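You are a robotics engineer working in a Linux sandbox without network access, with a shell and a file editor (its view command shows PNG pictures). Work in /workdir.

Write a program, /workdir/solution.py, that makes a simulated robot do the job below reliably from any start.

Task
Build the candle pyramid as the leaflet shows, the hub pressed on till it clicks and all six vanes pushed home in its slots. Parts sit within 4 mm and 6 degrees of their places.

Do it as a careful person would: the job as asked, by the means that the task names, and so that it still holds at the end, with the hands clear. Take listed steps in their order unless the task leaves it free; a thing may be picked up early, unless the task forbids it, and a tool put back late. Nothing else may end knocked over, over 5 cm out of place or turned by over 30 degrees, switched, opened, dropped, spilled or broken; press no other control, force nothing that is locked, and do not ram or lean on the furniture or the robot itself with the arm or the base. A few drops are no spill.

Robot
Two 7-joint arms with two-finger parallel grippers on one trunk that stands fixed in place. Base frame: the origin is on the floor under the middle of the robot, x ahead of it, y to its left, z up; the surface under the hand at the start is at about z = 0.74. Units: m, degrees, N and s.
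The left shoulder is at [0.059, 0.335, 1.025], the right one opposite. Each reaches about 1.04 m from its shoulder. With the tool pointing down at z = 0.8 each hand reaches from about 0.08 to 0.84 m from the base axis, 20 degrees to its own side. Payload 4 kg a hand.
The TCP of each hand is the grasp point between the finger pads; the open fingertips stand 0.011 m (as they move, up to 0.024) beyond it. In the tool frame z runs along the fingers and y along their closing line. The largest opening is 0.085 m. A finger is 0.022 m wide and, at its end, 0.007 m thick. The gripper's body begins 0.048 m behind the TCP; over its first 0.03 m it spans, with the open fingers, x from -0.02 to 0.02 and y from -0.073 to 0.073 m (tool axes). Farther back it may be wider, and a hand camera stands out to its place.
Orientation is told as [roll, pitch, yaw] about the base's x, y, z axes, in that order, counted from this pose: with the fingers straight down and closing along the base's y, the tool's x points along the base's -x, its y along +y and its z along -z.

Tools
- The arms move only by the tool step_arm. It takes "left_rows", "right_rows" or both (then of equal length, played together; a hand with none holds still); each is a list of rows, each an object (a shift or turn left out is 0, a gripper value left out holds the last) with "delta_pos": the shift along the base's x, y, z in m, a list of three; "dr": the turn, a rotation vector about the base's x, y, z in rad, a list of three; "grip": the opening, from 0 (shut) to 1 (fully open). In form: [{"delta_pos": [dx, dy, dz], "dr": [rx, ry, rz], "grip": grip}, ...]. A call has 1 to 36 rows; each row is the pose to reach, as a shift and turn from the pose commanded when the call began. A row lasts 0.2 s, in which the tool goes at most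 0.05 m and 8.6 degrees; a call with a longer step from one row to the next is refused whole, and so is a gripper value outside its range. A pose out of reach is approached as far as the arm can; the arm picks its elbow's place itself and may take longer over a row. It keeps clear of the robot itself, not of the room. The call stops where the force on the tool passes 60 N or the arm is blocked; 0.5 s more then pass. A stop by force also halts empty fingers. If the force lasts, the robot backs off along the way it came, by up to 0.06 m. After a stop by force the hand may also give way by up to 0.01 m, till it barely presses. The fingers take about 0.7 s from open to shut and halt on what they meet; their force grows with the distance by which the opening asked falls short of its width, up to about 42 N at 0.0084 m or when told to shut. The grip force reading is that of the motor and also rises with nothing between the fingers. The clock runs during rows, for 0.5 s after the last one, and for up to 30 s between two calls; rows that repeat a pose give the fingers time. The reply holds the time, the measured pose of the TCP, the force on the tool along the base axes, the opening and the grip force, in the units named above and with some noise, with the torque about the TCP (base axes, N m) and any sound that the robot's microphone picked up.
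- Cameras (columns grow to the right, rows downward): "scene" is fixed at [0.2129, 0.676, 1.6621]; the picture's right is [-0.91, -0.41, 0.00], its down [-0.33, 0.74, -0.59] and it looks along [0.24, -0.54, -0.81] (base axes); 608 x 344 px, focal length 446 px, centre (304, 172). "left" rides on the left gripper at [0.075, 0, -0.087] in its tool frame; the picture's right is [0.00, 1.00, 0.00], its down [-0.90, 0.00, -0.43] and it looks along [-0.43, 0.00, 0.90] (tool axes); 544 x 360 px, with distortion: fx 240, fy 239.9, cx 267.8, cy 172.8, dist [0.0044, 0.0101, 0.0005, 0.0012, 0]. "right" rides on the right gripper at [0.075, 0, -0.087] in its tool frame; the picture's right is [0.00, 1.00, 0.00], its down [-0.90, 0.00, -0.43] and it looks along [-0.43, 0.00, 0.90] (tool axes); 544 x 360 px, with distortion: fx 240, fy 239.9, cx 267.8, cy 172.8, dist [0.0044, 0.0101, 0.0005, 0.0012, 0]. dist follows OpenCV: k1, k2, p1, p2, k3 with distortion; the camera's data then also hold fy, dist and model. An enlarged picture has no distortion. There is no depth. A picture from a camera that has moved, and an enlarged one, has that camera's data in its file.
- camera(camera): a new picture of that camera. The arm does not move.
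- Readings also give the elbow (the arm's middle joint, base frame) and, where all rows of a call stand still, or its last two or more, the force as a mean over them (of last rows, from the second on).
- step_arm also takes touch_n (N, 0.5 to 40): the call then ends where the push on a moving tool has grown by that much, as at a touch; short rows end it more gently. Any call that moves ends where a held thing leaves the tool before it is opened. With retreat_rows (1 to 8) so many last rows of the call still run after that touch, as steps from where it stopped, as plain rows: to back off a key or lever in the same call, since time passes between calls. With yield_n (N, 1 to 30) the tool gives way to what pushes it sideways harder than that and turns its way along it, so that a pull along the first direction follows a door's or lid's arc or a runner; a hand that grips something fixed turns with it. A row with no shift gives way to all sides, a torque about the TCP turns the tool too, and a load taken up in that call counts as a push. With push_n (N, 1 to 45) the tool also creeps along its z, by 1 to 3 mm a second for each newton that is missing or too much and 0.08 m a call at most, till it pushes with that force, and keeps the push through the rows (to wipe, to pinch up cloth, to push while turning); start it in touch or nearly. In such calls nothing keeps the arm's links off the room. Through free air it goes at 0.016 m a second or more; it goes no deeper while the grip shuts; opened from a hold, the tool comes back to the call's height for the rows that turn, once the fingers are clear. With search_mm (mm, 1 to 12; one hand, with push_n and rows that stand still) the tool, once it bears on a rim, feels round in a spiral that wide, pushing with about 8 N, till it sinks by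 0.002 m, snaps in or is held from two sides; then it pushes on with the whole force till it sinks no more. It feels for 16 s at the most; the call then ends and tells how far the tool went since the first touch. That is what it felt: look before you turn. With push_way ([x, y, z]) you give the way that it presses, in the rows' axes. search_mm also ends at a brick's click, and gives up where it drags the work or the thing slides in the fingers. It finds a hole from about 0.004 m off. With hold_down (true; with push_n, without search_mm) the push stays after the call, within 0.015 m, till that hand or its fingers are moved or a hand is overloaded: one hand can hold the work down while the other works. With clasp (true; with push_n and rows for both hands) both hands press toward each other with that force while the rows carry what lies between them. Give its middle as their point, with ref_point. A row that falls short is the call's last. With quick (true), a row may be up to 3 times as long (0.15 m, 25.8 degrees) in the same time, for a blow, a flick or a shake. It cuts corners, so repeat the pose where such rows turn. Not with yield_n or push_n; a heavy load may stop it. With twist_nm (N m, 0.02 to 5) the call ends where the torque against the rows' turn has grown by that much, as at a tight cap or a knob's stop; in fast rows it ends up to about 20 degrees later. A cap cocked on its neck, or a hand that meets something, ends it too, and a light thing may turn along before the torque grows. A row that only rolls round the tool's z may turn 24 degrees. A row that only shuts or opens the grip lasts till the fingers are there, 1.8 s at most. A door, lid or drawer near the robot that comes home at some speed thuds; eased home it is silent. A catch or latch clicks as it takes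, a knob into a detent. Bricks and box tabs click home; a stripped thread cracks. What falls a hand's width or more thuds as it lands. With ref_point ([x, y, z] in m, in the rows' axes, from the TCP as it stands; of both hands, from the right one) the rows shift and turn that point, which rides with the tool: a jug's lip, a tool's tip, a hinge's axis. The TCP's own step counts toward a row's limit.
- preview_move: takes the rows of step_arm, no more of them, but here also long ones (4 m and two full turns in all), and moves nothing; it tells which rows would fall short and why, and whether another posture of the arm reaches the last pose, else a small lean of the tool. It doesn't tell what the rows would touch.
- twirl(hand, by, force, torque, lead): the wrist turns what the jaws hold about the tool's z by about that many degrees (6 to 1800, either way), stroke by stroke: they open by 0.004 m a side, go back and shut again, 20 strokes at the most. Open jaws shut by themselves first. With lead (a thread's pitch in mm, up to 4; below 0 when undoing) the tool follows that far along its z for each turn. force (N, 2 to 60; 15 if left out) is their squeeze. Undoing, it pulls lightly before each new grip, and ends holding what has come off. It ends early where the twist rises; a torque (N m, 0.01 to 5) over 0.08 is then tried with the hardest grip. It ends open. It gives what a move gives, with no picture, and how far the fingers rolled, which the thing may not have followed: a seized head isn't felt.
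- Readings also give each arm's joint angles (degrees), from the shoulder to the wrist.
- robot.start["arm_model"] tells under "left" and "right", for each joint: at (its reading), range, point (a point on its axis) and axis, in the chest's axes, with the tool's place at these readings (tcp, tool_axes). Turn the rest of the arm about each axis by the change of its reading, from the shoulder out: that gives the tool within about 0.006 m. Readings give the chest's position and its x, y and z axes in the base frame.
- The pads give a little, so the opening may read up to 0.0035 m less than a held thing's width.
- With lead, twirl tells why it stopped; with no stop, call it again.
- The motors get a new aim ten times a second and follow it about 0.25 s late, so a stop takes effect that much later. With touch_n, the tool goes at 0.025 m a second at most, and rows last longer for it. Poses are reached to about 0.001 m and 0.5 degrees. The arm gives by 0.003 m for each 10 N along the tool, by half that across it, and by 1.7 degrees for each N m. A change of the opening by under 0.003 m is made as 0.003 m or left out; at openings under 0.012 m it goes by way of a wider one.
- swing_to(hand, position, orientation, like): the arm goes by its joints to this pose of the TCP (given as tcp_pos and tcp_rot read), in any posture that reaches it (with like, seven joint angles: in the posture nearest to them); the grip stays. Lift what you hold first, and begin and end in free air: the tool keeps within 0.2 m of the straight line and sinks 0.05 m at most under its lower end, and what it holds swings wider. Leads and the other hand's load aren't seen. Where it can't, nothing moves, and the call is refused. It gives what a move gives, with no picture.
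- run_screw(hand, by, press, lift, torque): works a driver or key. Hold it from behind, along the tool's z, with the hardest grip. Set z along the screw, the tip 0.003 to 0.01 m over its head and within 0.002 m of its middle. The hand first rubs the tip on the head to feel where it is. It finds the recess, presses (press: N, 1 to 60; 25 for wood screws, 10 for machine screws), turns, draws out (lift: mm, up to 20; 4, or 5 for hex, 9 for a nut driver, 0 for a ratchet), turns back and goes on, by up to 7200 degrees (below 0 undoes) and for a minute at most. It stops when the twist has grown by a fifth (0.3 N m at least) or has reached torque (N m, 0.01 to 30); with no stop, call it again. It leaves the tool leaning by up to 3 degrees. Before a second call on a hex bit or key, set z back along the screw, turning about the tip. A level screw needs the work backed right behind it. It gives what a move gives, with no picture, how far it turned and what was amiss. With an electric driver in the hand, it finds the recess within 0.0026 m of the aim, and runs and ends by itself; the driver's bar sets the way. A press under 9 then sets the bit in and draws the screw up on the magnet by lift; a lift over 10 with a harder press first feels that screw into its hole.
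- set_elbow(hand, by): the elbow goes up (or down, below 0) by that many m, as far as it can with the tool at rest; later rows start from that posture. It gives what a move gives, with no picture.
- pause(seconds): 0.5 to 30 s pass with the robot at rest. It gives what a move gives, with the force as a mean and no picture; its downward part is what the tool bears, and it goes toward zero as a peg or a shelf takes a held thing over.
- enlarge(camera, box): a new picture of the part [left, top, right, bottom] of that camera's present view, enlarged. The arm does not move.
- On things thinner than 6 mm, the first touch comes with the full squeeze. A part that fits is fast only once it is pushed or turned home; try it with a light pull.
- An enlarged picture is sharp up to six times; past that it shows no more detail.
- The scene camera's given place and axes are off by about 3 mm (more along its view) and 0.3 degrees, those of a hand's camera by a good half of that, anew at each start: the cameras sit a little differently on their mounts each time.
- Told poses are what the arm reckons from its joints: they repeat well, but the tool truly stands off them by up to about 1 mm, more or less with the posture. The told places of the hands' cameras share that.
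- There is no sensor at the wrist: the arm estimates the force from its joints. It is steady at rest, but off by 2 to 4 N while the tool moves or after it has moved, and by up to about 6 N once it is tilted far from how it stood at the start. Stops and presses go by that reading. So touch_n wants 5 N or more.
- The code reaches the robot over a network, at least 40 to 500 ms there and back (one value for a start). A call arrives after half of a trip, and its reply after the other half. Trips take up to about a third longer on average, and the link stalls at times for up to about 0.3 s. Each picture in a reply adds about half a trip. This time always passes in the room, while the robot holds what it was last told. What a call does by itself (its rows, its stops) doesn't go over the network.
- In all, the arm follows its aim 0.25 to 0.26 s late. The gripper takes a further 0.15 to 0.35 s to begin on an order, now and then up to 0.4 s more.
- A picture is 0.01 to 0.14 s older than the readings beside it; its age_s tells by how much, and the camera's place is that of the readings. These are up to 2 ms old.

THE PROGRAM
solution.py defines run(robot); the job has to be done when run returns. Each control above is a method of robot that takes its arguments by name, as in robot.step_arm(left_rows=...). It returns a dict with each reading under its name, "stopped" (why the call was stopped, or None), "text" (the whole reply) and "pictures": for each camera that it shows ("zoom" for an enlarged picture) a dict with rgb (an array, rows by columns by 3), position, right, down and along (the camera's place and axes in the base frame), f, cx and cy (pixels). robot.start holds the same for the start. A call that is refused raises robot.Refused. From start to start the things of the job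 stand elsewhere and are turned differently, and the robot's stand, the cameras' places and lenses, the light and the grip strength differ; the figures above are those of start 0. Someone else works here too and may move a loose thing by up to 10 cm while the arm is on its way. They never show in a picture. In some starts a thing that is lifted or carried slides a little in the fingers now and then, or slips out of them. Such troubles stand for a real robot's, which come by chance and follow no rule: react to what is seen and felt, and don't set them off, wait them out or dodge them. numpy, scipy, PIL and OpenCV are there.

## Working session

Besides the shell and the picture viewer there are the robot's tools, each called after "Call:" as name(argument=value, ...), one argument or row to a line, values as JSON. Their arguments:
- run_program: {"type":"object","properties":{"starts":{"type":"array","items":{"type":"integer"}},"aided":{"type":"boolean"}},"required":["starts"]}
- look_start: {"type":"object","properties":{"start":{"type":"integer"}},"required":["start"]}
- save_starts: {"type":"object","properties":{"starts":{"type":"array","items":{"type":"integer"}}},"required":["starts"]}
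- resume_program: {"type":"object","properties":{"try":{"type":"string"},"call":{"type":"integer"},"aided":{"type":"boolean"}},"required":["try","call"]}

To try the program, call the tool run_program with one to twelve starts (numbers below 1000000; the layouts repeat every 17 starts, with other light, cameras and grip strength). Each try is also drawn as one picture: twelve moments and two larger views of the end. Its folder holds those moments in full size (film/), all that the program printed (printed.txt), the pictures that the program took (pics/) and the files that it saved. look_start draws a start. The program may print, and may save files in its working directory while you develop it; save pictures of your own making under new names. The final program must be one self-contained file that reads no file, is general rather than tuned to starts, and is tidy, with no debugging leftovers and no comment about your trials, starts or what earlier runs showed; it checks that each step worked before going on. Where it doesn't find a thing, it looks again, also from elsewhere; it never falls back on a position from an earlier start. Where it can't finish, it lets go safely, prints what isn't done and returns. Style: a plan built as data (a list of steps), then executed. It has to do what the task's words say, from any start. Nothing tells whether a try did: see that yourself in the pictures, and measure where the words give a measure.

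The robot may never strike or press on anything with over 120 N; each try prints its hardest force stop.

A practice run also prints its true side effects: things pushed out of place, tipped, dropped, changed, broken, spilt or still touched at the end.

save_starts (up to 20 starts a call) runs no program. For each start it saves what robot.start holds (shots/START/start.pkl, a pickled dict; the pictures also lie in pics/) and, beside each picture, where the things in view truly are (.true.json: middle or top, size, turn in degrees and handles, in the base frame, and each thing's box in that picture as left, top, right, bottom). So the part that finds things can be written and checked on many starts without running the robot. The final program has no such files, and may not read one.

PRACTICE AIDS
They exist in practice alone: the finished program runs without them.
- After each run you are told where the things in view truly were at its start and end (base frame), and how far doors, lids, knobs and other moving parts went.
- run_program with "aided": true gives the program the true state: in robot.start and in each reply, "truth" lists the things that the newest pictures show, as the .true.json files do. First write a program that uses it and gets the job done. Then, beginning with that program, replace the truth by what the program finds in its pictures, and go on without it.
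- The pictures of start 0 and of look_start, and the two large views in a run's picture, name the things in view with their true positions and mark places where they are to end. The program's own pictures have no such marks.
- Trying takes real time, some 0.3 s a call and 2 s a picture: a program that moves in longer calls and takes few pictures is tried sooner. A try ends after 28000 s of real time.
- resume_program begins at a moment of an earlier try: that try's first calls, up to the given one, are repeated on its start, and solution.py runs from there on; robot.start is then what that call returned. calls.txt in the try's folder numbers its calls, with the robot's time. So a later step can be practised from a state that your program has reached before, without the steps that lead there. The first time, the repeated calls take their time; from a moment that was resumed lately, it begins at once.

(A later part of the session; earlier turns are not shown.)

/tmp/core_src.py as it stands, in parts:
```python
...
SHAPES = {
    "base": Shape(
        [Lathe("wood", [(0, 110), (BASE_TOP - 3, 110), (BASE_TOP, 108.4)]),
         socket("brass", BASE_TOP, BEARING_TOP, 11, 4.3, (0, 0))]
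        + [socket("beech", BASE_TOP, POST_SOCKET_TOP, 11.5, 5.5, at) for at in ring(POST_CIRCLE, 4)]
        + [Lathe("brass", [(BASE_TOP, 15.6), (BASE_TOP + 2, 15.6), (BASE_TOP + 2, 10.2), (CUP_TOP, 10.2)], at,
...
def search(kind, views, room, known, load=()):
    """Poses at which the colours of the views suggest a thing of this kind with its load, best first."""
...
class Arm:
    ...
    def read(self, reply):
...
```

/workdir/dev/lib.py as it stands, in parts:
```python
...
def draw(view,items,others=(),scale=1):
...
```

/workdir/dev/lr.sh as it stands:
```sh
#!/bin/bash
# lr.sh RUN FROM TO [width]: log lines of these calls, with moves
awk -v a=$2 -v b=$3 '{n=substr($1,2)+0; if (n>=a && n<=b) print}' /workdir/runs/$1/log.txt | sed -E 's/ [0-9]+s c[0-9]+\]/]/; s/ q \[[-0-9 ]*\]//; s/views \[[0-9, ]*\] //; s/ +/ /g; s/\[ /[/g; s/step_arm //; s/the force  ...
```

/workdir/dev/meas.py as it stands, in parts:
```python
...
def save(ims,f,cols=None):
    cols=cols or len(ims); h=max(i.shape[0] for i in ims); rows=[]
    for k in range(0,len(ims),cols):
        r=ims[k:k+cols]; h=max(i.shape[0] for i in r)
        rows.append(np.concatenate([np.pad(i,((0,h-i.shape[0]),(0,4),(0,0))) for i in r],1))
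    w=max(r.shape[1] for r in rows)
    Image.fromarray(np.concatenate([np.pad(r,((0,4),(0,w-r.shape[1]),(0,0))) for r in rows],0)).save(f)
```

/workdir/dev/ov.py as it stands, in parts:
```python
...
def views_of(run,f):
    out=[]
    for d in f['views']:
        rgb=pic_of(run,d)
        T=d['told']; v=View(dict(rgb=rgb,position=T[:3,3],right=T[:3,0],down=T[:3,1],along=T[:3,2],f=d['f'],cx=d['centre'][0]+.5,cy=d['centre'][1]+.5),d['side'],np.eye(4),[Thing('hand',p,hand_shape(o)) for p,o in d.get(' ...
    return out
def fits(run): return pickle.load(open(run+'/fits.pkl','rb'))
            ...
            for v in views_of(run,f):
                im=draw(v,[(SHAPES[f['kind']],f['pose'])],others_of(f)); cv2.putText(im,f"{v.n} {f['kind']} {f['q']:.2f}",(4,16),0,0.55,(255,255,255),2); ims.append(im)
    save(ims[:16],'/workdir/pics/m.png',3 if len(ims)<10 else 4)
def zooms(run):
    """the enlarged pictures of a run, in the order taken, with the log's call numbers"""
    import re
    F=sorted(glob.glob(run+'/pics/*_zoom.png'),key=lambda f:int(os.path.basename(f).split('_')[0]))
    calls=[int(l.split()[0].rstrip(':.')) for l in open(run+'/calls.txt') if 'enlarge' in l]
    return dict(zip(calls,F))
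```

View /workdir/pics/m.png

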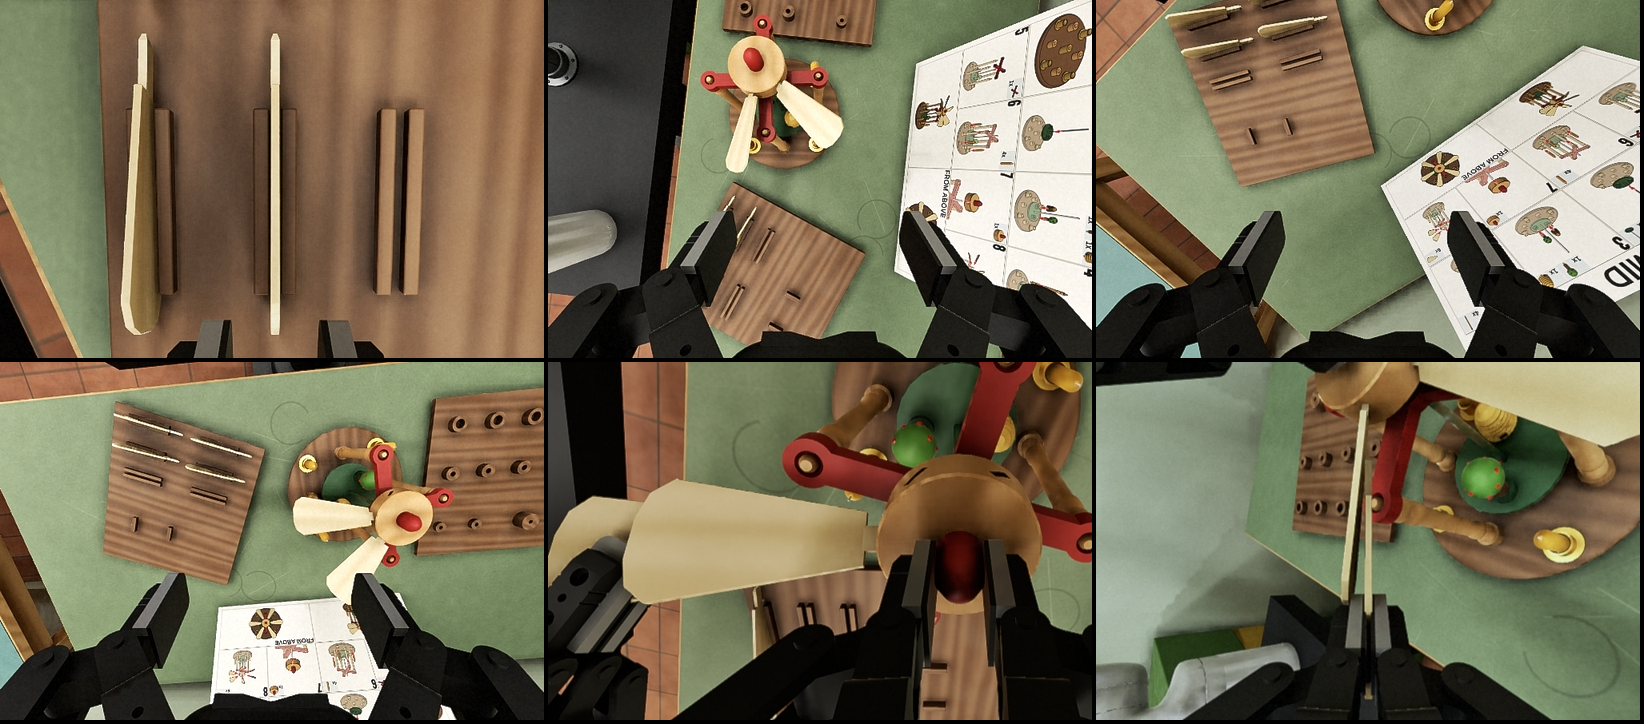

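```bash
cd /workdir; grep -h "gauge_rotor\[" runs/031_start*/log.txt | sed -E 's/.*gauge_rotor\[([0-9]+)\] hub q ([0-9.]+) n ([0-9]+).*\] \[ *[-0-9.]+ +[-0-9.]+ +([-0-9.]+) *\] ->.*/\1:\2:\4/' | tr '\n' ' '; cd dev; python3 - <<'E'
from ov import *
Z2=zooms('/workdir/runs/031_start42')
ims=[np.array(Image.open(Z2[k]).convert('RGB')) for k in (630,655,733)]
save(ims,'/workdir/pics/m.png',3)
E
cd ..; dev/lr.sh 031_start42 605 620 150 | grep -v "fit hub"; dev/lr.sh 031_start42 717 756 150 | grep -v "\] \. "
```

```text
10:0.73:-0.46 1:0.66:-0.2 21:0.59:60.49 1:0.56:-0.68 1:0.57:-2.16 1:0.58:-2.25 10:0.72:-0.27 1:0.75:-0.24 1:0.64:-0.02 1:0.57:0.9 1:0.58:0.25 1:0.55:-0.23 1:0.55:-0.27 1:0.59:0.39 10:0.83:0.44 1:0.75:0.01 1:0.77:-0.22 1:0.71:-0.42 1:0.65:0.45 1:0.57:0.52 60:0.53:-0.03 1:0.59:-0.26 10:0.72:0.05 1:0.74:0.51 10:0.78:-0.31 1:0.72:-0.26 1:0.63:-0.31 1:0.65:-0.65 1:0.57:0.56 1:0.58:0.37 1:0.56:0.18 1:0.58:0.2 10:0.68:-1.05 1:0.70:0.71 1:0.65:-0.3 1:0.65:0.5 1:0.58:0.96 60:0.50:-0.14 1:0.58:-0.33 1:0.57:0.2 10:0.67:-0.76 1:0.69:0. 1:0.75:0.38 1:0.69:-0.01 1:0.61:-0.1 1:0.59:0.24 60:0.55:-60.15 1:0.58:0.11 10:0.68:-0.15 1:0.74:0.46 1:0.68:0.52 1:0.68:0.46 1:0.59:0.86 1:0.63:0.83 1:0.66:-0.12 1:0.70:-0.37 [605] . left 2 [0.4989 0.001 0.9978] [0.9 -0.7 -71.8] F [7.9 2.7 11.3] w 0.0177 
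[605] . right 2 [0.3706 -0.0512 0.9726] [-46.5 8.6 -171.5] F [-16.9 -6.6 5.0] w 0.0 
[605] press 18.3 mm 16.8 N side 6.2 hub [0.7 1.4 -0. ] down 11
[606] . left 2 [0.4996 0.0008 0.9979] [0.8 -0.5 -72.0] F [12.4 5.3 11.8] w 0.0179 
[606] . right 2 [0.3709 -0.0503 0.9731] [-46.1 8.7 -171.2] F [-21.1 -7.9 4.3] w 0.0 
[606] press 18.4 mm 21.2 N side 5.5 hub [1.4 1.2 -0. ] down 11
[607] . left 2 [0.4993 0.0009 0.9979] [1.0 -0.6 -71.9] F [16.7 6.6 10.8] w 0.0179 
[607] . right 2 [0.3708 -0.0502 0.9729] [-46.4 8.7 -171.3] F [-25.9 -8.8 4.6] w 0.0 
[607] press 18.2 mm 26.1 N side 5.7 hub [1.1 1.3 -0. ] down 10
[608] . left 2 [0.4994 0.0001 0.9978] [1.0 -0.4 -71.9] F [20.9 6.8 9.6] w 0.0179 
[608] . right 2 [0.3712 -0.0507 0.973] [-46.4 8.6 -171.1] F [-30.1 -9.2 4.1] w 0.0 
[608] press 17.8 mm 30.2 N side 5.2 hub [1.2 0.5 -0. ] down 9
[609] . left 2 [0.4994 0.0005 0.9977] [0.7 -0.9 -71.9] F [23.6 6.7 7.9] w 0.0177 
[609] . right 2 [0.3715 -0.0509 0.9734] [-46.0 8.4 -171.1] F [-35.8 -9.8 4.9] w 0.0 
[609] press 17.7 mm 35.8 N side 6.1 hub [1.2 0.9 -0. ] down 7
[610] . left 5 [0.4984 -0.0002 0.9977] [0.8 -0.9 -71.8] F [-1.2 0.3 14.5] w 0.0177 
[610] . right 5 [0.3704 -0.0522 0.9737] [-45.8 8.3 -171.0] F [-3.2 -0.6 -1.7] w 0.0 
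[610] eased [-1.9 -0.4 -0.6] [-1.2 0.3 14.5] [0.2 0.2 -1.2]
[611] . right 3 [0.3512 -0.0586 0.9739] [-45.8 8.4 -171.2] F [0.3 1.2 -1.5] w 0.0 
[613] fit vane q 0.68 n 321 moved [-1.57 0.74 1.3 ] [-0.59 0.02 -1.04] -> [485.54 -5.91 963.78] tilt 45.2@109 yaw -160.5
[613] fit vane q 0.61 n 264 moved [2.11 2.3 0.85] [-0.8 0.32 -1.22] -> [483.66 -6.62 963.01] tilt 45.3@109 yaw -160.7
[613] fit vane q 0.38 n 289 moved [1.17 1.14 1.44] [-1.46 -0.26 -0.88] -> [476.99 -9.58 963.92] tilt 46.1@109 yaw -160.3
[613] fit vane q 0.28 n 278 moved [0.36 0.29 2.54] [-1.11 1.55 0.37] -> [470.14 -11.46 963.54] tilt 45.2@109 yaw -159.1
[613] vane rel [1.23 0.76 0.78] [0.54 -0.15 0.15] 0.68 yaw 79.5
[614] . left 4 [0.4982 -0.0005 0.9977] [0.8 -0.9 -71.8] F [-1.5 -0.5 9.8] w 0.0177 
[615] . left 4 [0.4979 -0.0002 0.9977] [0.8 -0.8 -71.8] F [-1.3 -0.8 5.6] w 0.0177 
[616] . left 1 0.32588235294117646 [0.4976 -0.0004 0.9977] [0.8 -0.8 -71.8] F [-1.2 -0.5 -0.2] w 0.0271 
[617] . left 6 [0.4965 0.0012 1.0638] [0.8 -0.3 -71.8] F [-1.5 0.1 -1.3] w 0.0271 
[617] ===== STEP vane
[618] . left 21 [0.4559 0.4511 1.1709] [-0.2 0.2 127.9] F [0.0 -1.0 -0.6] w 0.0271 
[619] . left 2 [0.4535 0.4717 1.1768] [0.2 0.0 119.9] F [-1.1 -2.2 -0.7] w 0.0271 
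[619] GRASP right vane [398. -221.88 762.72] tilt 90.0@-163 yaw -73.1 lean 18 vs axis 90 cost 1.3 room 18
[620] . right 1 0.24705882352941172 [0.3515 -0.0587 0.9737] [-45.8 8.4 -171.1] F [0.1 1.0 -1.7] w 0.0207 
[721] RECOVER True
[731] ===== STEP vane
[735] score vane 2.41
[735] search vane 16 [865.2 -355.23 742.07] tilt 2.4@-78 yaw 166.1
[735] identify vane q 0.59 n 370 moved [0.43 -0.32 -0.95] [-3.06 -0.17 0.85] -> [865.82 -354.8 741.94] tilt 0.8@64 yaw 166.9
[735] TROUBLE no grasp of the vane is free | in fetch < carry_out < work < run < run < <module> < _run_code 
[735] RECOVER False
[740] ===== STEP vane
[744] score vane 2.53
[744] search vane 16 [865.57 -357.02 743.01] tilt 1.2@98 yaw 165.5
[744] identify vane q 0.68 n 401 moved [0.04 -0.03 0.63] [1.02 0.06 1.36] -> [865.91 -355.82 743.36] tilt 0.2@123 yaw 166.9
[744] TROUBLE no grasp of the vane is free | in fetch < carry_out < work < run < run < <module> < _run_code 
[744] RECOVER False
[747] ===== STEP vane
[752] score vane 2.72
[752] search vane 16 [865.68 -355.93 742.81] tilt 4.2@-88 yaw 166.7
[752] identify vane q 0.67 n 379 moved [0.23 -0.06 -0.58] [-4.56 -0.32 0.26] -> [865.97 -355.78 743.49] tilt 0.4@119 yaw 166.9
[752] TROUBLE no grasp of the vane is free | in fetch < carry_out < work < run < run < <module> < _run_code 
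[752] RECOVER True
[756] END
```

View /workdir/pics/m.png

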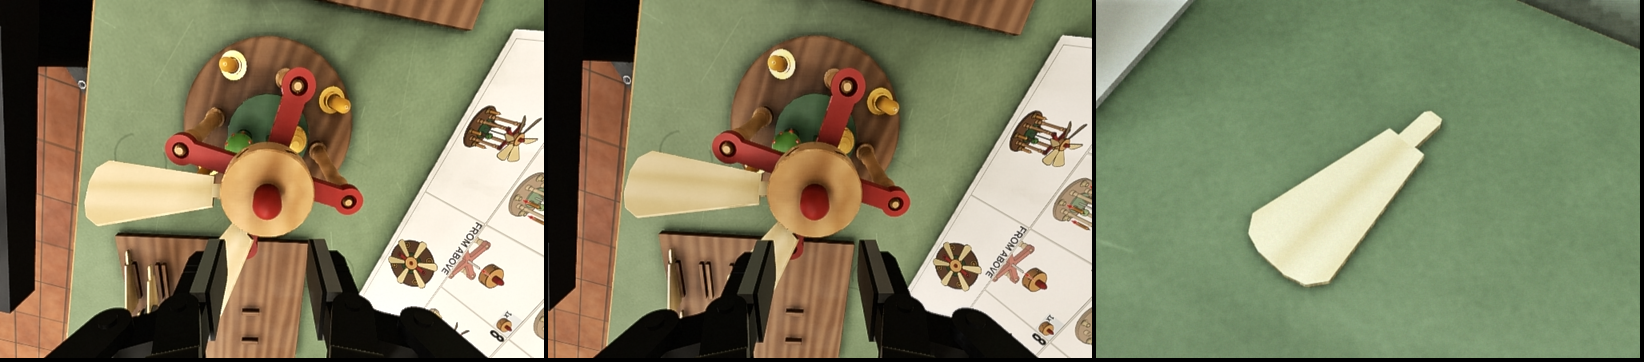

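```bash
cd /workdir; python3 - <<'E'
import glob,re,numpy as np
tot=0
for d in sorted(glob.glob('runs/0[123]*_start*')):
    try: L=open(d+'/log.txt').read().splitlines()
    except: continue
    g=None;n=0;ev=[]
    for l in L:
        if 'GRASP' in l: g=l; n+=1; p0=None
        m=re.search(r'step_arm (\w+) (\d+) .*?\[([-0-9., ]+)\] \[',l)
        if 'left the tool' in l and m and g:
            p=np.array([float(x) for x in m[3].split(',')])*1000
            gp=np.array([float(x) for x in re.search(r'\[ *([-0-9. ]+)\] tilt',g)[1].split()])
            ev.append(f"#{n} {g.split('GRASP')[1].split()[1]} call {l.split()[0][1:]} dxy {np.hypot(*(p-gp)[:2]):.0f} z {p[2]:.0f}")
    tot+=n
    if ev: print(d[5:],n,'|',' ; '.join(ev))
print(tot)
E
```

```text
024_start27 3 | #3 skep call 115 dxy 232 z 852
024_start33 20 | #13 hub call 318 dxy 0 z 824
030_start44 21 | #1 turntable call 51 dxy 98 z 996 ; #2 turntable call 82 dxy 60 z 937
030_start46 19 | #19 vane call 893 dxy 340 z 1044
030_start47 19 | #19 vane call 812 dxy 213 z 1176
030_start48 21 | #3 skep call 123 dxy 91 z 985
031_start42 18 | #14 hub call 358 dxy 1 z 838
031_start47 16 | #16 vane call 563 dxy 80 z 830
485
```

```bash
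cd /workdir; dev/lr.sh 031_start45 95 205 150 | grep "GRASP\|TROUBLE\|identify\|STEP"; echo; dev/lr.sh 031_start51 95 255 150 | grep "GRASP\|TROUBLE\|identify\|STEP\|left at\|touch \|find_in"
```

```text
[97] ===== STEP skep
[110] identify skep q 0.75 n 654 moved [-0.11 0.45 -1.08] [32.38 -33.13 6.42] -> [317.55 376.55 756.72] tilt 98.0@131 yaw -60.1
[110] GRASP left skep [317.55 376.55 756.72] tilt 98.0@131 yaw -60.1 lean 22 vs axis 120 cost 2.7 room 18
[123] TROUBLE the skep has to be grasped anew | in hand_over < carry_out < work < run < run < <module> < _run_c
[125] ===== STEP skep
[134] identify skep q 0.81 n 796 moved [0.83 0.52 -1.03] [69.58 -0.38 -8.09] -> [780.37 292.67 756.34] tilt 98.1@-1 yaw 89.6
[134] GRASP left skep [780.37 292.67 756.34] tilt 98.1@-1 yaw 89.6 lean 22 vs axis 120 cost 2.7 room 18
[146] TROUBLE the skep has to be grasped anew | in hand_over < carry_out < work < run < run < <module> < _run_c
[149] ===== STEP skep
[161] identify skep q 0.58 n 648 moved [1.56 -0.39 -0.87] [-3.66 -3.72 -4.69] -> [692.38 298.51 756.6 ] tilt 97.9@-37 yaw 51.6
[161] GRASP left skep [692.38 298.51 756.6 ] tilt 97.9@-37 yaw 51.6 lean 7 vs axis 95 cost 2.1 room 18
[174] TROUBLE the skep has to be grasped anew | in hand_over < carry_out < work < run < run < <module> < _run_c
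[176] ===== STEP skep
[188] identify skep q 0.79 n 718 moved [0.1 0.01 -1.05] [1.94 0.74 2.98] -> [727.28 280.31 756.67] tilt 98.2@99 yaw -116.1
[188] GRASP left skep [727.28 280.31 756.67] tilt 98.2@99 yaw -116.1 lean 39 vs axis 60 cost 3.5 room 18

[104] identify skep q 0.08 n 615 moved [-2.64 4.54 2.01] [-7.39 -0.19 -76.85] -> [508.43 297.43 754.91] tilt 1.3@-161 yaw -0.0
[104] TROUBLE the skep is not where it seemed to be | in inspect < fetch < carry_out < work < run < run < <module> < 
[107] ===== STEP skep
[133] identify skep q 0.77 n 654 moved [1.77 1.24 -3.18] [-24.99 -120.92 83.77] -> [542.39 296.63 771.55] tilt 99.7@-133 yaw 58.5
[133] GRASP left skep [542.39 296.63 771.55] tilt 99.7@-133 yaw 58.5 lean 5 vs axis 95 cost 2.1 room 18
[141] find_in_hand[1] skep q 0.82 n 680 moved [-0.57 0.39 -0.48] [0.12 0.41 1.18] -> [541.36 297.26 806.26] tilt 99.6@-132 yaw 60.7
[145] TROUBLE the skep has to be grasped anew | in hand_over < carry_out < work < run < run < <module> < _run_c
[148] ===== STEP skep
[158] identify skep q 0.76 n 686 moved [2.66 0.44 -8.83] [-63.79 -86.01 115.07] -> [646.57 69.03 756.59] tilt 99.7@-145 yaw 39.7
[158] GRASP left skep [646.57 69.03 756.59] tilt 99.7@-145 yaw 39.7 lean 55 vs axis 45 cost 2.1 room 18
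[170] find_in_hand[34] skep q 0.53 n 266 moved [3.1 0.93 -4.38] [-1.46 -1.9 1.31] -> [368.94 44.24 806.22] tilt 2.5@141 yaw 12.4
[175] touch skep [-0.93 0.08 0.31]
[185] left at [0. 0. 0.] tilt 0.0@142 yaw -0.0
[185] TROUBLE the skep does not sit in its seat | in build_in < carry_out < work < run < run < <module> < _run_co
[188] ===== STEP skep
[198] identify skep q 0.10 n 550 moved [-1.09 1.63 -4.48] [4.44 0.13 -11.3 ] -> [365.04 47.37 778.12] tilt 4.5@-93 yaw -0.0
[198] TROUBLE the skep is not where it seemed to be | in inspect < fetch < carry_out < work < run < run < <module> < 
[200] ===== STEP skep
[226] identify skep q 0.66 n 633 moved [-1.05 -0.31 -1.51] [5.52 -9.69 -5.1 ] -> [282.18 -36.71 741.35] tilt 35.3@-111 yaw -147.3
[227] GRASP left skep [282.18 -36.71 741.35] tilt 35.3@-111 yaw -147.3 lean 5 vs axis 30 cost 0.9 room 18
[238] find_in_hand[1] skep q 0.54 n 305 moved [0.81 0.99 0.92] [-1.8 -0.49 0.86] -> [366.14 42.27 813.1 ] tilt 2.1@103 yaw -14.0
[243] touch skep [-0.21 -0.34 0.37]
[248] left at [-0.16 0.25 0.13] tilt 0.1@75 yaw 0.0
[248] ===== STEP post
[248] GRASP left post [451.34 219.85 756.02] tilt 0.0@140 yaw -88.9 lean 0 vs axis 0 cost 0.0 room 18
[252] TROUBLE the post is not where it was | in grasp < _logged_grasp < fetch < carry_out < work < run < run
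[255] ===== STEP post
```

```bash
cd /workdir; dev/lr.sh 031_start51 170 186 170; dev/lr.sh 031_start51 249 275 150 | grep -v "\] \. "; cd dev;  python3 - <<'E'
from ov import *
Z2=zooms('/workdir/runs/031_start51'); ks=[k for k in Z2 if 169<k<186 or k==252]; print(ks)
ims=[np.array(Image.open(Z2[k]).convert('RGB')) for k in ks]
save(ims,'/workdir/pics/m.png',3)
E
```

```text
[170] find_in_hand[34] skep q 0.53 n 266 moved [3.1 0.93 -4.38] [-1.46 -1.9 1.31] -> [368.94 44.24 806.22] tilt 2.5@141 yaw 12.4
[170] fit turntable q 0.66 n 308 moved [1.12 -0.38 0.26] [0.29 -0.03 0. ] -> [395.92 42.13 757.5 ] tilt 0.1@-55 yaw 176.3
[171] . left 3 [0.3521 0.0413 0.83] [0.9 -45.8 10.6] F [-0.8 4.8 8.5] w 0.0264 
[172] . left 2 [0.3514 0.0411 0.8294] [1.3 -46.1 10.0] F [-3.8 5.5 17.9] w 0.0264 
[173] . left 2 [0.3513 0.0407 0.8292] [1.2 -45.7 10.3] F [-6.7 5.4 25.9] w 0.0264 
[174] . left 2 [0.3526 0.0404 0.8273] [0.9 -46.0 10.4] F [-7.2 4.9 30.3] w 0.0273 
[175] . left 6 {'touch_n': 8} [0.3513 0.0413 0.8131] [1.0 -45.5 10.0] F [-8.0 3.6 28.2] w 0.0297 
[175] touch skep [-0.93 0.08 0.31]
[176] . left 2 [0.3514 0.0415 0.8128] [1.0 -45.5 10.0] F [-7.4 3.9 27.6] w 0.0297 
[177] fit skep q 0.31 n 465 moved [0.32 1.44 2.62] [-1.38 -1.57 0.08] -> [366.06 45.09 785.15] tilt 2.0@135 yaw 11.0
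[178] . left 1 0.46705882352941175 [0.3509 0.0423 0.8136] [1.1 -45.5 10.0] F [-0.2 3.4 0.5] w 0.0396 
[179] . left 6 [0.3037 0.0329 0.8501] [1.3 -44.4 9.8] F [1.1 3.4 1.6] w 0.0396 
[180] fit skep q 0.11 n 577 moved [0.1 -0.04 1.37] [0.08 0.24 0. ] -> [366.01 44.04 783.91] tilt 0.3@-28 yaw 11.3
[181] . left 15 [0.3303 0.0637 0.975] [0.2 -24.9 -29.9] F [0.4 2.4 0.8] w 0.0396 
[183] . left 21 [0.3518 0.052 1.0269] [-2.3 8.1 118.0] F [1.8 1.7 0.2] w 0.0396 
[184] . left 14 [0.3651 0.0443 1.0567] [0.0 -4.9 -149.9] F [1.6 -0.2 -0.1] w 0.0396 
[185] fit skep q 0.07 n 775 moved [-0.34 -0.35 1.86] [0.37 -0.42 -0.01] -> [365.83 43.84 784.4 ] tilt 0.6@-129 yaw 11.3
[185] left at [0. 0. 0.] tilt 0.0@142 yaw -0.0
[185] TROUBLE the skep does not sit in its seat | in build_in < carry_out < work < run < run < <module> < _run_co
[185] RECOVER False
[186] . left 1 0.5835294117647059 [0.3651 0.0444 1.0567] [0.0 -4.8 -150.0] F [1.8 -0.1 0.1] w 0.0495 
[252] fit post q 0.05 n 251 moved [-1.03 -2.68 -0.02] [2. -0.92 -0. ] -> [451.72 220.24 756.07] tilt 2.2@-115 yaw -88.9
[252] TROUBLE the post is not where it was | in grasp < _logged_grasp < fetch < carry_out < work < run < run
[252] RECOVER False
[255] ===== STEP post
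[271] score post tray 2.17
[271] search post tray 16 [462.77 339.1 755. ] tilt 0.0@0 yaw -83.4
[271] fit post tray q 0.14 n 1041 moved [4.16 2.3 0.01] [-0. -0. -0.18] -> [453.7 318.19 755.03] tilt 0.0@132 yaw -89.1
[271] fit post tray q 0.47 n 1025 moved [1.54 -0.24 0.05] [-0. 0. -0.24] -> [464.3 338.94 755.05] tilt 0.0@35 yaw -83.7
[271] fit post tray q 0.46 n 1025 moved [-1.27 2.5 0.05] [0. 0. 0.55] -> [464.56 338.73 755.05] tilt 0.0@-12 yaw -83.7
[271] fit post tray q 0.47 n 1025 moved [1.39 -0.29 0.05] [-0. 0. -0.33] -> [464.27 338.93 755.05] tilt 0.0@33 yaw -83.7
[271] fit post tray q 0.46 n 1026 moved [-1.62 -0.05 0.03] [-0. 0. -0.63] -> [464.63 338.84 755.03] tilt 0.0@8 yaw -83.7
[271] fit post tray q 0.47 n 1026 moved [0.38 -2.92 0.04] [-0. 0. -1.55] -> [464.34 339.06 755.04] tilt 0.0@33 yaw -83.6
[271] fit post tray q 0.47 n 1025 moved [2.41 1.68 0.05] [-0. 0. -0.78] -> [464.23 338.76 755.05] tilt 0.0@2 yaw -83.6
[275] score post 1.42
[275] search post 7 [478.08 244.21 764.96] tilt 13.1@-178 yaw -171.2
[275] identify post q 0.64 n 437 moved [0.21 -1.38 -7.47] [23.12 2.55 -103.56] -> [476. 243.73 757. ] tilt 11.7@-175 yaw 82.8
[275] GRASP left post [453.59 434.46 756.04] tilt 0.0@33 yaw -83.6 lean 0 vs axis 0 cost 0.0 room 18
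[170, 177, 180, 182, 185, 252]
```

View /workdir/pics/m.png

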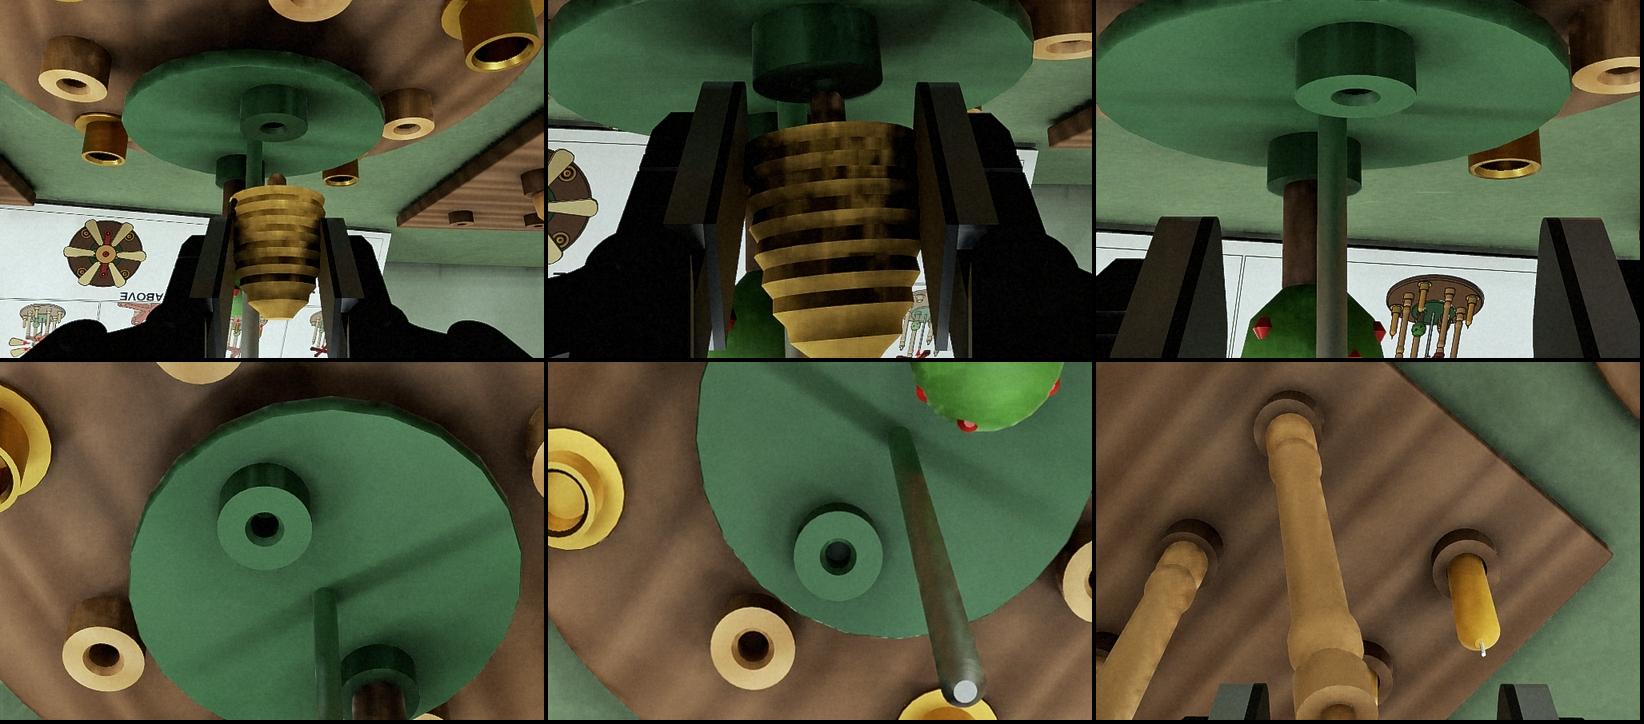

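```bash
cd /workdir; python3 - <<'E'
import glob,re,numpy as np
for d in sorted(glob.glob('runs/03[01]_start*'))+sorted(glob.glob('runs/024_start*')):
    L=open(d+'/log.txt').read().splitlines()
    cur=None
    for l in L:
        if 'GRASP' in l or 'STEP post' in l:
            if cur and any('fih' in x for x in cur): print(' '.join(cur))
            cur=None
            m=re.search(r'GRASP (\w+) (skep).*tilt ([\d.]+).*vs axis (\d+)',l)
            if m: cur=[d[5:8]+d[-2:],m[2],'tilt',m[3],'ax',m[4]]; side=m[1]; last=None; shut=False
        elif cur:
            m=re.search(r'step_arm (\w+) .* w ([\d.]+)',l)
            if m and m[1]==side:
                if ' 1 0.0 ' in l: shut=True
                w=float(m[2])*1000
                if shut and (last is None or abs(w-last)>0.6) and w<33: cur.append('w%.1f'%w); last=w
            m=re.search(r'find_in_hand.* q ([\d.]+).*moved (\[.*?\]) (\[.*?\])',l)
            if m: cur.append('fih %s %s'%(m[1],re.sub(r' +',' ',m[2])))
            m=re.search(r'touch skep (.*)',l)
            if m: cur.append('T%.1f'%float(m[1].strip('[] ').split()[2]))
            if 'TROUBLE' in l: cur.append('!')
E
```

```text
03041 skep tilt 0.0 ax 30 w29.3 fih 0.60 [1.68 1.32 0.06] T0.3
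03042 skep tilt 96.9 ax 95 w29.7 fih 0.61 [ 0.43 -0.73 0.9 ] !
03042 skep tilt 99.6 ax 75 w29.2 fih 0.68 [0.48 0.72 0.59] T0.9
03043 skep tilt 97.5 ax 75 w29.7 fih 0.66 [ 1.7 1.32 -1.54] T0.4
03044 skep tilt 98.3 ax 60 w29.4 fih 0.76 [-0.21 -0.08 1.74] T0.5
03045 skep tilt 97.9 ax 120 w29.6 fih 0.81 [-0.75 1.46 -1.07] !
03045 skep tilt 97.7 ax 95 w29.3 fih 0.73 [ 0.1 -0.01 -1.24] !
03045 skep tilt 97.9 ax 75 w29.3 fih 0.72 [ 1.21 -0.36 -0.45] T0.5
03046 skep tilt 0.3 ax 30 w28.8 fih 0.50 [-0.61 -0.69 0.08] T1.1
03047 skep tilt 0.2 ax 30 w29.2 fih 0.72 [ 0.23 -0.58 0.43] T0.9
03048 skep tilt 0.2 ax 30 w28.3 ! fih 0.21 [-0.29 -0.2 2.98] w0.0 ! w10.1 ! ! !
03048 skep tilt 98.3 ax 95 w29.7 fih 0.66 [-0.22 -0.18 -0.61] ! !
03048 skep tilt 98.0 ax 45 w28.0 fih 0.53 [-0.78 1.41 0.9 ] T0.7
03142 skep tilt 96.9 ax 95 w29.9 fih 0.63 [ 0.74 -0.53 0.26] !
03142 skep tilt 97.4 ax 60 w28.3 fih 0.59 [ 0.81 -0.19 -0.63] T0.1
03145 skep tilt 98.0 ax 120 w29.6 fih 0.78 [-0.26 0.17 -0.45] !
03145 skep tilt 98.1 ax 120 w29.6 fih 0.67 [-0.01 -0.45 0.08] !
03145 skep tilt 97.9 ax 95 w29.3 fih 0.78 [-0.39 0.27 0.34] !
03145 skep tilt 98.2 ax 60 w29.3 fih 0.84 [-0.46 -1.05 0.57] T0.2
03146 skep tilt 0.2 ax 30 w28.8 fih 0.62 [ 0.62 -0.59 0.9 ] T0.8
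03147 skep tilt 0.2 ax 30 w28.8 fih 0.70 [-0.63 0.24 0.28] T0.8
03148 skep tilt 1.2 ax 30 w29.0 fih 0.34 [ 1.02 -0.07 1.24] T0.7
03149 skep tilt 0.1 ax 30 w29.2 fih 0.64 [ 0.8 -0.58 -2.41] T0.9
03150 skep tilt 0.2 ax 20 w28.8 fih 0.62 [ 0.27 1.26 -1.36] T0.7
03151 skep tilt 99.7 ax 95 w29.7 fih 0.82 [-0.57 0.39 -0.48] !
03151 skep tilt 99.7 ax 45 w28.5 w27.6 w26.4 fih 0.53 [ 3.1 0.93 -4.38] w27.3 w29.7 T0.3 ! !
03151 skep tilt 35.3 ax 30 w28.8 fih 0.54 [0.81 0.99 0.92] T0.4
02426 skep tilt 97.5 ax 75 w29.6 fih 0.71 [-0.4 -1.91 0.9 ] T0.7
02428 skep tilt 97.9 ax 120 w29.6 fih 0.58 [-0.12 0.47 -0.31] !
02428 skep tilt 98.2 ax 95 w29.3 fih 0.70 [ 0.39 -0.34 -0.23] !
02428 skep tilt 97.7 ax 60 w28.9 w27.9 fih 0.63 [-1.15 3.01 -1.62] fih 0.62 [0.05 0.05 0.04] T0.6
02429 skep tilt 0.3 ax 30 w28.9 fih 0.51 [ 0.91 -0.27 0.01] T1.1
02430 skep tilt 0.3 ax 30 w29.3 fih 0.67 [-0.22 0.26 0.32] T0.6
02433 skep tilt 0.0 ax 20 w29.3 fih 0.62 [ 2.28 1.83 -0.53] T0.6
02435 skep tilt 0.3 ax 30 w29.6 fih 0.48 [-1.08 0.31 0.39] T0.6
```

```bash
cd /workdir; dev/lr.sh 031_start51 38 106 170 | grep -v "fit base" | cut -c1-150 | head -70
```

```text
[39] . right 17 [0.4537 -0.4726 1.1769] [0.0 0.1 -120.1] F [0.5 0.7 2.9] w 0.0852 
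[39] mounting_errors [395.43 41.47 739.27] tilt 0.0@76 yaw -3.8 {'left': array([-0.61 -1.  -3.03 0.04 -0.12 -0.09]) 'right': array([1.24 -0.41 -1.05 0
[39] fit post tray q 0.49 n 905 moved [-0.79 -1.33 0.03] [-0. -0. 0.09] -> [449.54 315.84 755.01] tilt 0.0@140 yaw -88.9
[39] fit vane tray q 0.45 n 1025 moved [0.13 2.39 0.04] [-0. 0. -0.09] -> [542.56 -288.98 755.13] tilt 0.0@-19 yaw -91.7
[39] ===== STEP turntable
[40] . left 5 [0.5175 0.4817 1.0305] [0.1 -4.9 120.2] F [0.5 -0.3 -0.6] w 0.0852 
[42] . left 11 [0.3909 0.5446 0.95] [-0.3 45.2 149.7] F [0.8 1.4 -0.6] w 0.0852 
[43] score turntable 3.57
[43] search turntable 16 [536.25 461.65 740.22] tilt 2.9@-137 yaw -122.7
[43] identify turntable q 0.79 n 639 moved [4.14 2.39 -0.42] [-0.54 3.17 -65.82] -> [536.27 460.61 739.67] tilt 0.2@-25 yaw 171.4
[43] GRASP left turntable [536.27 460.61 739.67] tilt 0.2@-25 yaw 171.4 lean 0 vs axis 0 cost 0.0 room 18
[44] . left 1 0.2823529411764706 [0.3912 0.5444 0.95] [-0.3 45.2 149.6] F [1.1 1.6 -0.6] w 0.0237 
[45] . left 13 [0.5365 0.4597 0.9843] [-0.2 -0.3 171.7] F [-0.2 0.0 -1.1] w 0.0237 
[46] fit turntable q 0.70 n 448 moved [-0.42 0.02 -0.85] [-0.14 -0.01 -0.02] -> [535.86 460.37 738.82] tilt 0.2@26 yaw 171.4
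[47] . left 3 [0.537 0.461 0.956] [0.2 -0.4 171.2] F [-0.3 0.0 -0.3] w 0.0237 
[48] . left 4 {'touch_n': 10} [0.5362 0.4605 0.914] [0.1 0.2 171.2] F [0.3 0.2 0.5] w 0.0237 
[49] . left 1 0.0 [0.5362 0.4604 0.9141] [0.2 0.2 171.2] F [0.2 -0.2 0.6] w 0.006 
[50] . left 6 [0.536 0.4606 0.9488] [0.1 0.2 171.2] F [0.2 0.4 -1.9] w 0.006 
[51] . left 21 [0.3946 0.0413 1.1553] [0.2 -0.2 176.3] F [0.2 0.2 -1.2] w 0.006 
[52] . left 8 [0.396 0.0413 0.9707] [-0.1 0.2 176.3] F [1.6 -1.1 -0.5] w 0.006 
[53] find_in_hand[1] turntable q 0.61 n 366 moved [-0.3 0.95 -0.76] [0.51 0.12 0.27] -> [396.1 43.44 794.94] tilt 0.6@-98 yaw 176.6
[54] . left 3 [0.3954 0.0427 0.9553] [0.6 0.3 175.8] F [0.3 -0.1 -0.9] w 0.006 
[55] . left 2 [0.3946 0.0419 0.9546] [0.5 0.3 175.8] F [0.8 0.3 -0.8] w 0.006 
[56] . left 2 [0.3952 0.0412 0.9545] [0.2 -0.2 176.3] F [0.5 0.1 -1.1] w 0.006 
[57] . left 2 [0.3951 0.0429 0.9557] [0.5 0.3 175.8] F [1.0 -0.4 -1.4] w 0.006 
[58] . left 11 {'touch_n': 8} [0.3952 0.0421 0.9321] [0.4 0.3 175.8] F [0.7 -0.1 0.8] w 0.006 stopped in row 11 (left hand): TOUCH
[58] touch turntable [0.08 0.11 -0.92]
[59] . left 8 {'push_n': 10} [0.3957 0.0417 0.9321] [0.5 0.4 175.8] F [0.2 0.7 8.2] w 0.006 
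[59] pushed turntable 10 [0.58 -0.29 -0.92] 
[60] . left 2 [0.3956 0.0417 0.9321] [0.5 0.4 175.8] F [0.2 0.3 8.3] w 0.006 
[62] . left 1 0.18823529411764706 [0.3956 0.0418 0.9321] [0.4 0.3 175.8] F [0.7 -0.2 0.7] w 0.0159 
[63] . left 6 [0.3943 0.0429 0.9978] [0.4 0.3 175.8] F [1.8 -0.3 -1.3] w 0.0159 
[64] fit turntable q 0.78 n 448 moved [-0.51 0.29 -0.68] [-0.05 0.02 0.31] -> [394.44 42.45 756.57] tilt 0.1@79 yaw 176.5
[64] left at [0.55 -0.17 -0.68] tilt 0.1@-107 yaw 0.3
[64] ===== STEP tree
[65] . left 3 [0.3779 0.0439 1.0476] [0.1 -5.2 179.7] F [0.4 -0.4 -0.8] w 0.0159 
[67] . left 11 [0.24 0.0432 0.9672] [0.1 45.3 -179.8] F [0.8 2.5 -0.2] w 0.0159 
[68] fit_turned turntable q 0.79 n 796 moved [0.42 -0.06 0.24] [-0.06 0.11 0.01] -> [394.67 42.27 756.81] tilt 0.1@30 yaw 176.5
[69] . left 21 [0.5934 0.3141 0.8947] [0.2 -1.4 -180.0] F [0.4 0.0 -1.0] w 0.0159 
[70] . left 2 [0.622 0.3374 0.887] [-0.2 -5.1 -179.9] F [-0.9 -0.1 -2.2] w 0.0159 
[72] . left 15 [0.6016 0.4321 0.8202] [-0.2 45.2 119.9] F [1.9 0.8 0.1] w 0.0159 
[73] score tree 2.69
[73] search tree 16 [610.13 376.02 786.17] tilt 86.3@-41 yaw 43.7
[73] identify tree q 0.86 n 192 moved [12.26 -11.97 -16.58] [-54.47 -67.67 4.3 ] -> [646.94 342.36 739.2 ] tilt 0.6@115 yaw -0.1
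[73] GRASP left tree [646.94 342.36 739.2 ] tilt 0.6@115 yaw -0.1 lean 31 vs axis 30 cost 0.7 room 18
[74] . left 1 0.5882352941176471 [0.6016 0.4322 0.8201] [-0.1 45.2 119.9] F [2.1 0.8 0.2] w 0.0501 
[75] . left 21 [0.6325 0.3866 0.8542] [9.7 -30.6 -91.9] F [2.0 0.3 -1.7] w 0.0501 
[76] . left 3 [0.6363 0.382 0.8569] [0.7 -30.5 -75.6] F [1.1 0.9 -1.1] w 0.0501 
[77] fit tree q 0.76 n 221 moved [-0.12 -0.67 0.48] [-0.16 0.01 -0. ] -> [646.82 341.6 739.69] tilt 0.8@109 yaw -0.1
[78] . left 3 [0.6397 0.368 0.8335] [-0.3 -30.7 -75.0] F [1.8 0.3 -1.3] w 0.0501 
[79] . left 4 {'touch_n': 10} [0.6458 0.3468 0.7972] [-0.3 -30.7 -75.0] F [1.2 0.8 -0.1] w 0.0501 
[80] . left 1 0.0 [0.6457 0.3475 0.7977] [0.1 -31.1 -75.3] F [1.0 0.9 2.5] w 0.0315 
[81] . left 6 [0.6454 0.347 0.8321] [0.1 -31.0 -75.3] F [1.3 -0.2 -1.9] w 0.0315 
[82] . left 21 [0.4518 0.0545 0.912] [-0.2 -30.3 -153.2] F [2.5 -3.1 -1.0] w 0.0315 
[83] . left 5 [0.4293 0.0421 0.8677] [0.1 -29.7 -153.3] F [2.3 -2.5 -2.1] w 0.0315 
[84] find_in_hand[1] tree q 0.56 n 125 moved [0.32 1.68 0.51] [0.89 1.39 0.8 ] -> [424.68 42.09 810.53] tilt 1.4@-41 yaw -77.5
[84] fit turntable q 0.83 n 326 moved [-0.88 -0.24 0.2 ] [-0.07 0.01 0.02] -> [393.78 41.91 757.01] tilt 0.2@49 yaw 176.5
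[85] . left 3 [0.4273 0.0417 0.8527] [1.7 -29.4 -155.2] F [1.7 -2.0 -2.2] w 0.0315 
[86] . left 2 [0.428 0.0411 0.8518] [1.7 -29.4 -155.2] F [1.7 -1.3 -1.9] w 0.0315 
[87] . left 2 [0.4266 0.041 0.8528] [1.7 -29.4 -155.2] F [1.9 -1.1 -1.9] w 0.0315 
[88] . left 2 [0.4272 0.0417 0.8516] [1.7 -29.4 -155.2] F [1.9 -1.7 -2.1] w 0.0315 
[89] . left 5 {'touch_n': 8} [0.4284 0.0409 0.841] [1.7 -29.4 -155.2] F [2.4 -2.7 0.8] w 0.0315 
[89] touch tree [0.96 -0.27 1.82]
[90] . left 2 [0.4282 0.0408 0.841] [1.6 -29.0 -155.1] F [2.0 -2.8 1.0] w 0.0315 
[91] fit tree q 0.68 n 183 moved [-0.81 -0.09 -0.93] [0.01 -1.15 0.05] -> [424.61 39.91 782.83] tilt 1.3@-176 yaw -78.5
[92] . left 1 0.48823529411764705 [0.4283 0.0409 0.8396] [1.6 -29.0 -155.1] F [0.9 -2.2 -1.6] w 0.0417 
[93] . left 6 [0.458 0.0572 0.9016] [1.6 -28.9 -155.1] F [0.8 -2.6 -2.1] w 0.0417 
[94] fit tree q 0.71 n 209 moved [0.38 -0.39 0.5 ] [-0.31 0.37 -0.01] -> [423.95 39.59 782.46] tilt 0.7@42 yaw -78.5
[94] left at [0.59 0.05 0.5 ] tilt 0.5@118 yaw -0.0
[94] ===== STEP skep
```

```bash
cd /workdir; dev/lr.sh 031_start51 95 107 150; cd dev; python3 - <<'E'
from ov import *
run='/workdir/runs/031_start51'
F=fits(run); tray=[f for f in F if f['kind']=='post tray'][0]['pose']
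ims=[]
for f in F:
    if f['call'] in (43,73,77,104):
        for v in views_of(run,f):
            im=draw(v,[(SHAPES['post tray'],tray)],[]); cv2.putText(im,f"{v.n} {f['kind']} {f['q']:.2f}",(4,16),0,0.55,(255,255,255),2); ims.append(cv2.resize(im,None,fx=.75,fy=.75,interpolation=cv2.INTER_AREA))
save(ims[:8],'/workdir/pics/m.png',4)
E
```

```text
[95] . left 13 [0.3924 0.0897 1.0422] [0.1 -24.9 -89.8] F [1.2 -0.3 -1.7] w 0.0417 
[97] . left 21 [0.3471 0.0632 1.0738] [-5.0 16.6 123.9] F [1.0 0.1 -1.2] w 0.0417 
[98] . left 19 [0.3065 0.0414 1.1] [0.4 -24.8 0.0] F [-0.1 0.7 -1.5] w 0.0417 
[99] fit_turned turntable q 0.79 n 715 moved [1.19 -0.03 0.09] [0.03 -0.04 -0.21] -> [395.04 41.93 757.11] tilt 0.0@-141 yaw 176.3
[100] . left 11 [0.5286 0.3024 0.9499] [-0.2 -4.9 30.1] F [0.6 0.4 0.4] w 0.0417 
[102] . left 21 [0.5144 0.2928 0.9956] [2.6 -23.3 143.3] F [1.2 -1.4 -0.4] w 0.0417 
[103] . left 6 [0.5133 0.2926 0.8879] [0.0 -25.1 150.0] F [1.2 -1.4 -1.1] w 0.0417 
[104] score skep 0.14
[104] search skep 0
[104] identify skep q 0.08 n 615 moved [-2.64 4.54 2.01] [-7.39 -0.19 -76.85] -> [508.43 297.43 754.91] tilt 1.3@-161 yaw -0.0
[104] TROUBLE the skep is not where it seemed to be | in inspect < fetch < carry_out < work < run < run < <module> < 
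[104] RECOVER False
[105] . left 1 0.6082352941176471 [0.5133 0.2926 0.8882] [0.0 -25.1 150.0] F [1.4 -1.4 -0.9] w 0.0516 
[106] . left 12 [0.4529 0.4717 1.176] [-0.1 0.0 120.0] F [0.4 -0.7 0.4] w 0.0516 
[107] . swing_to left 0 {'hand': 'left'} [0.4536 0.4719 1.1758] [-0.1 -0.2 119.9] F [1.3 0.1 0.1] w 0.0516 
[107] ===== STEP skep
```

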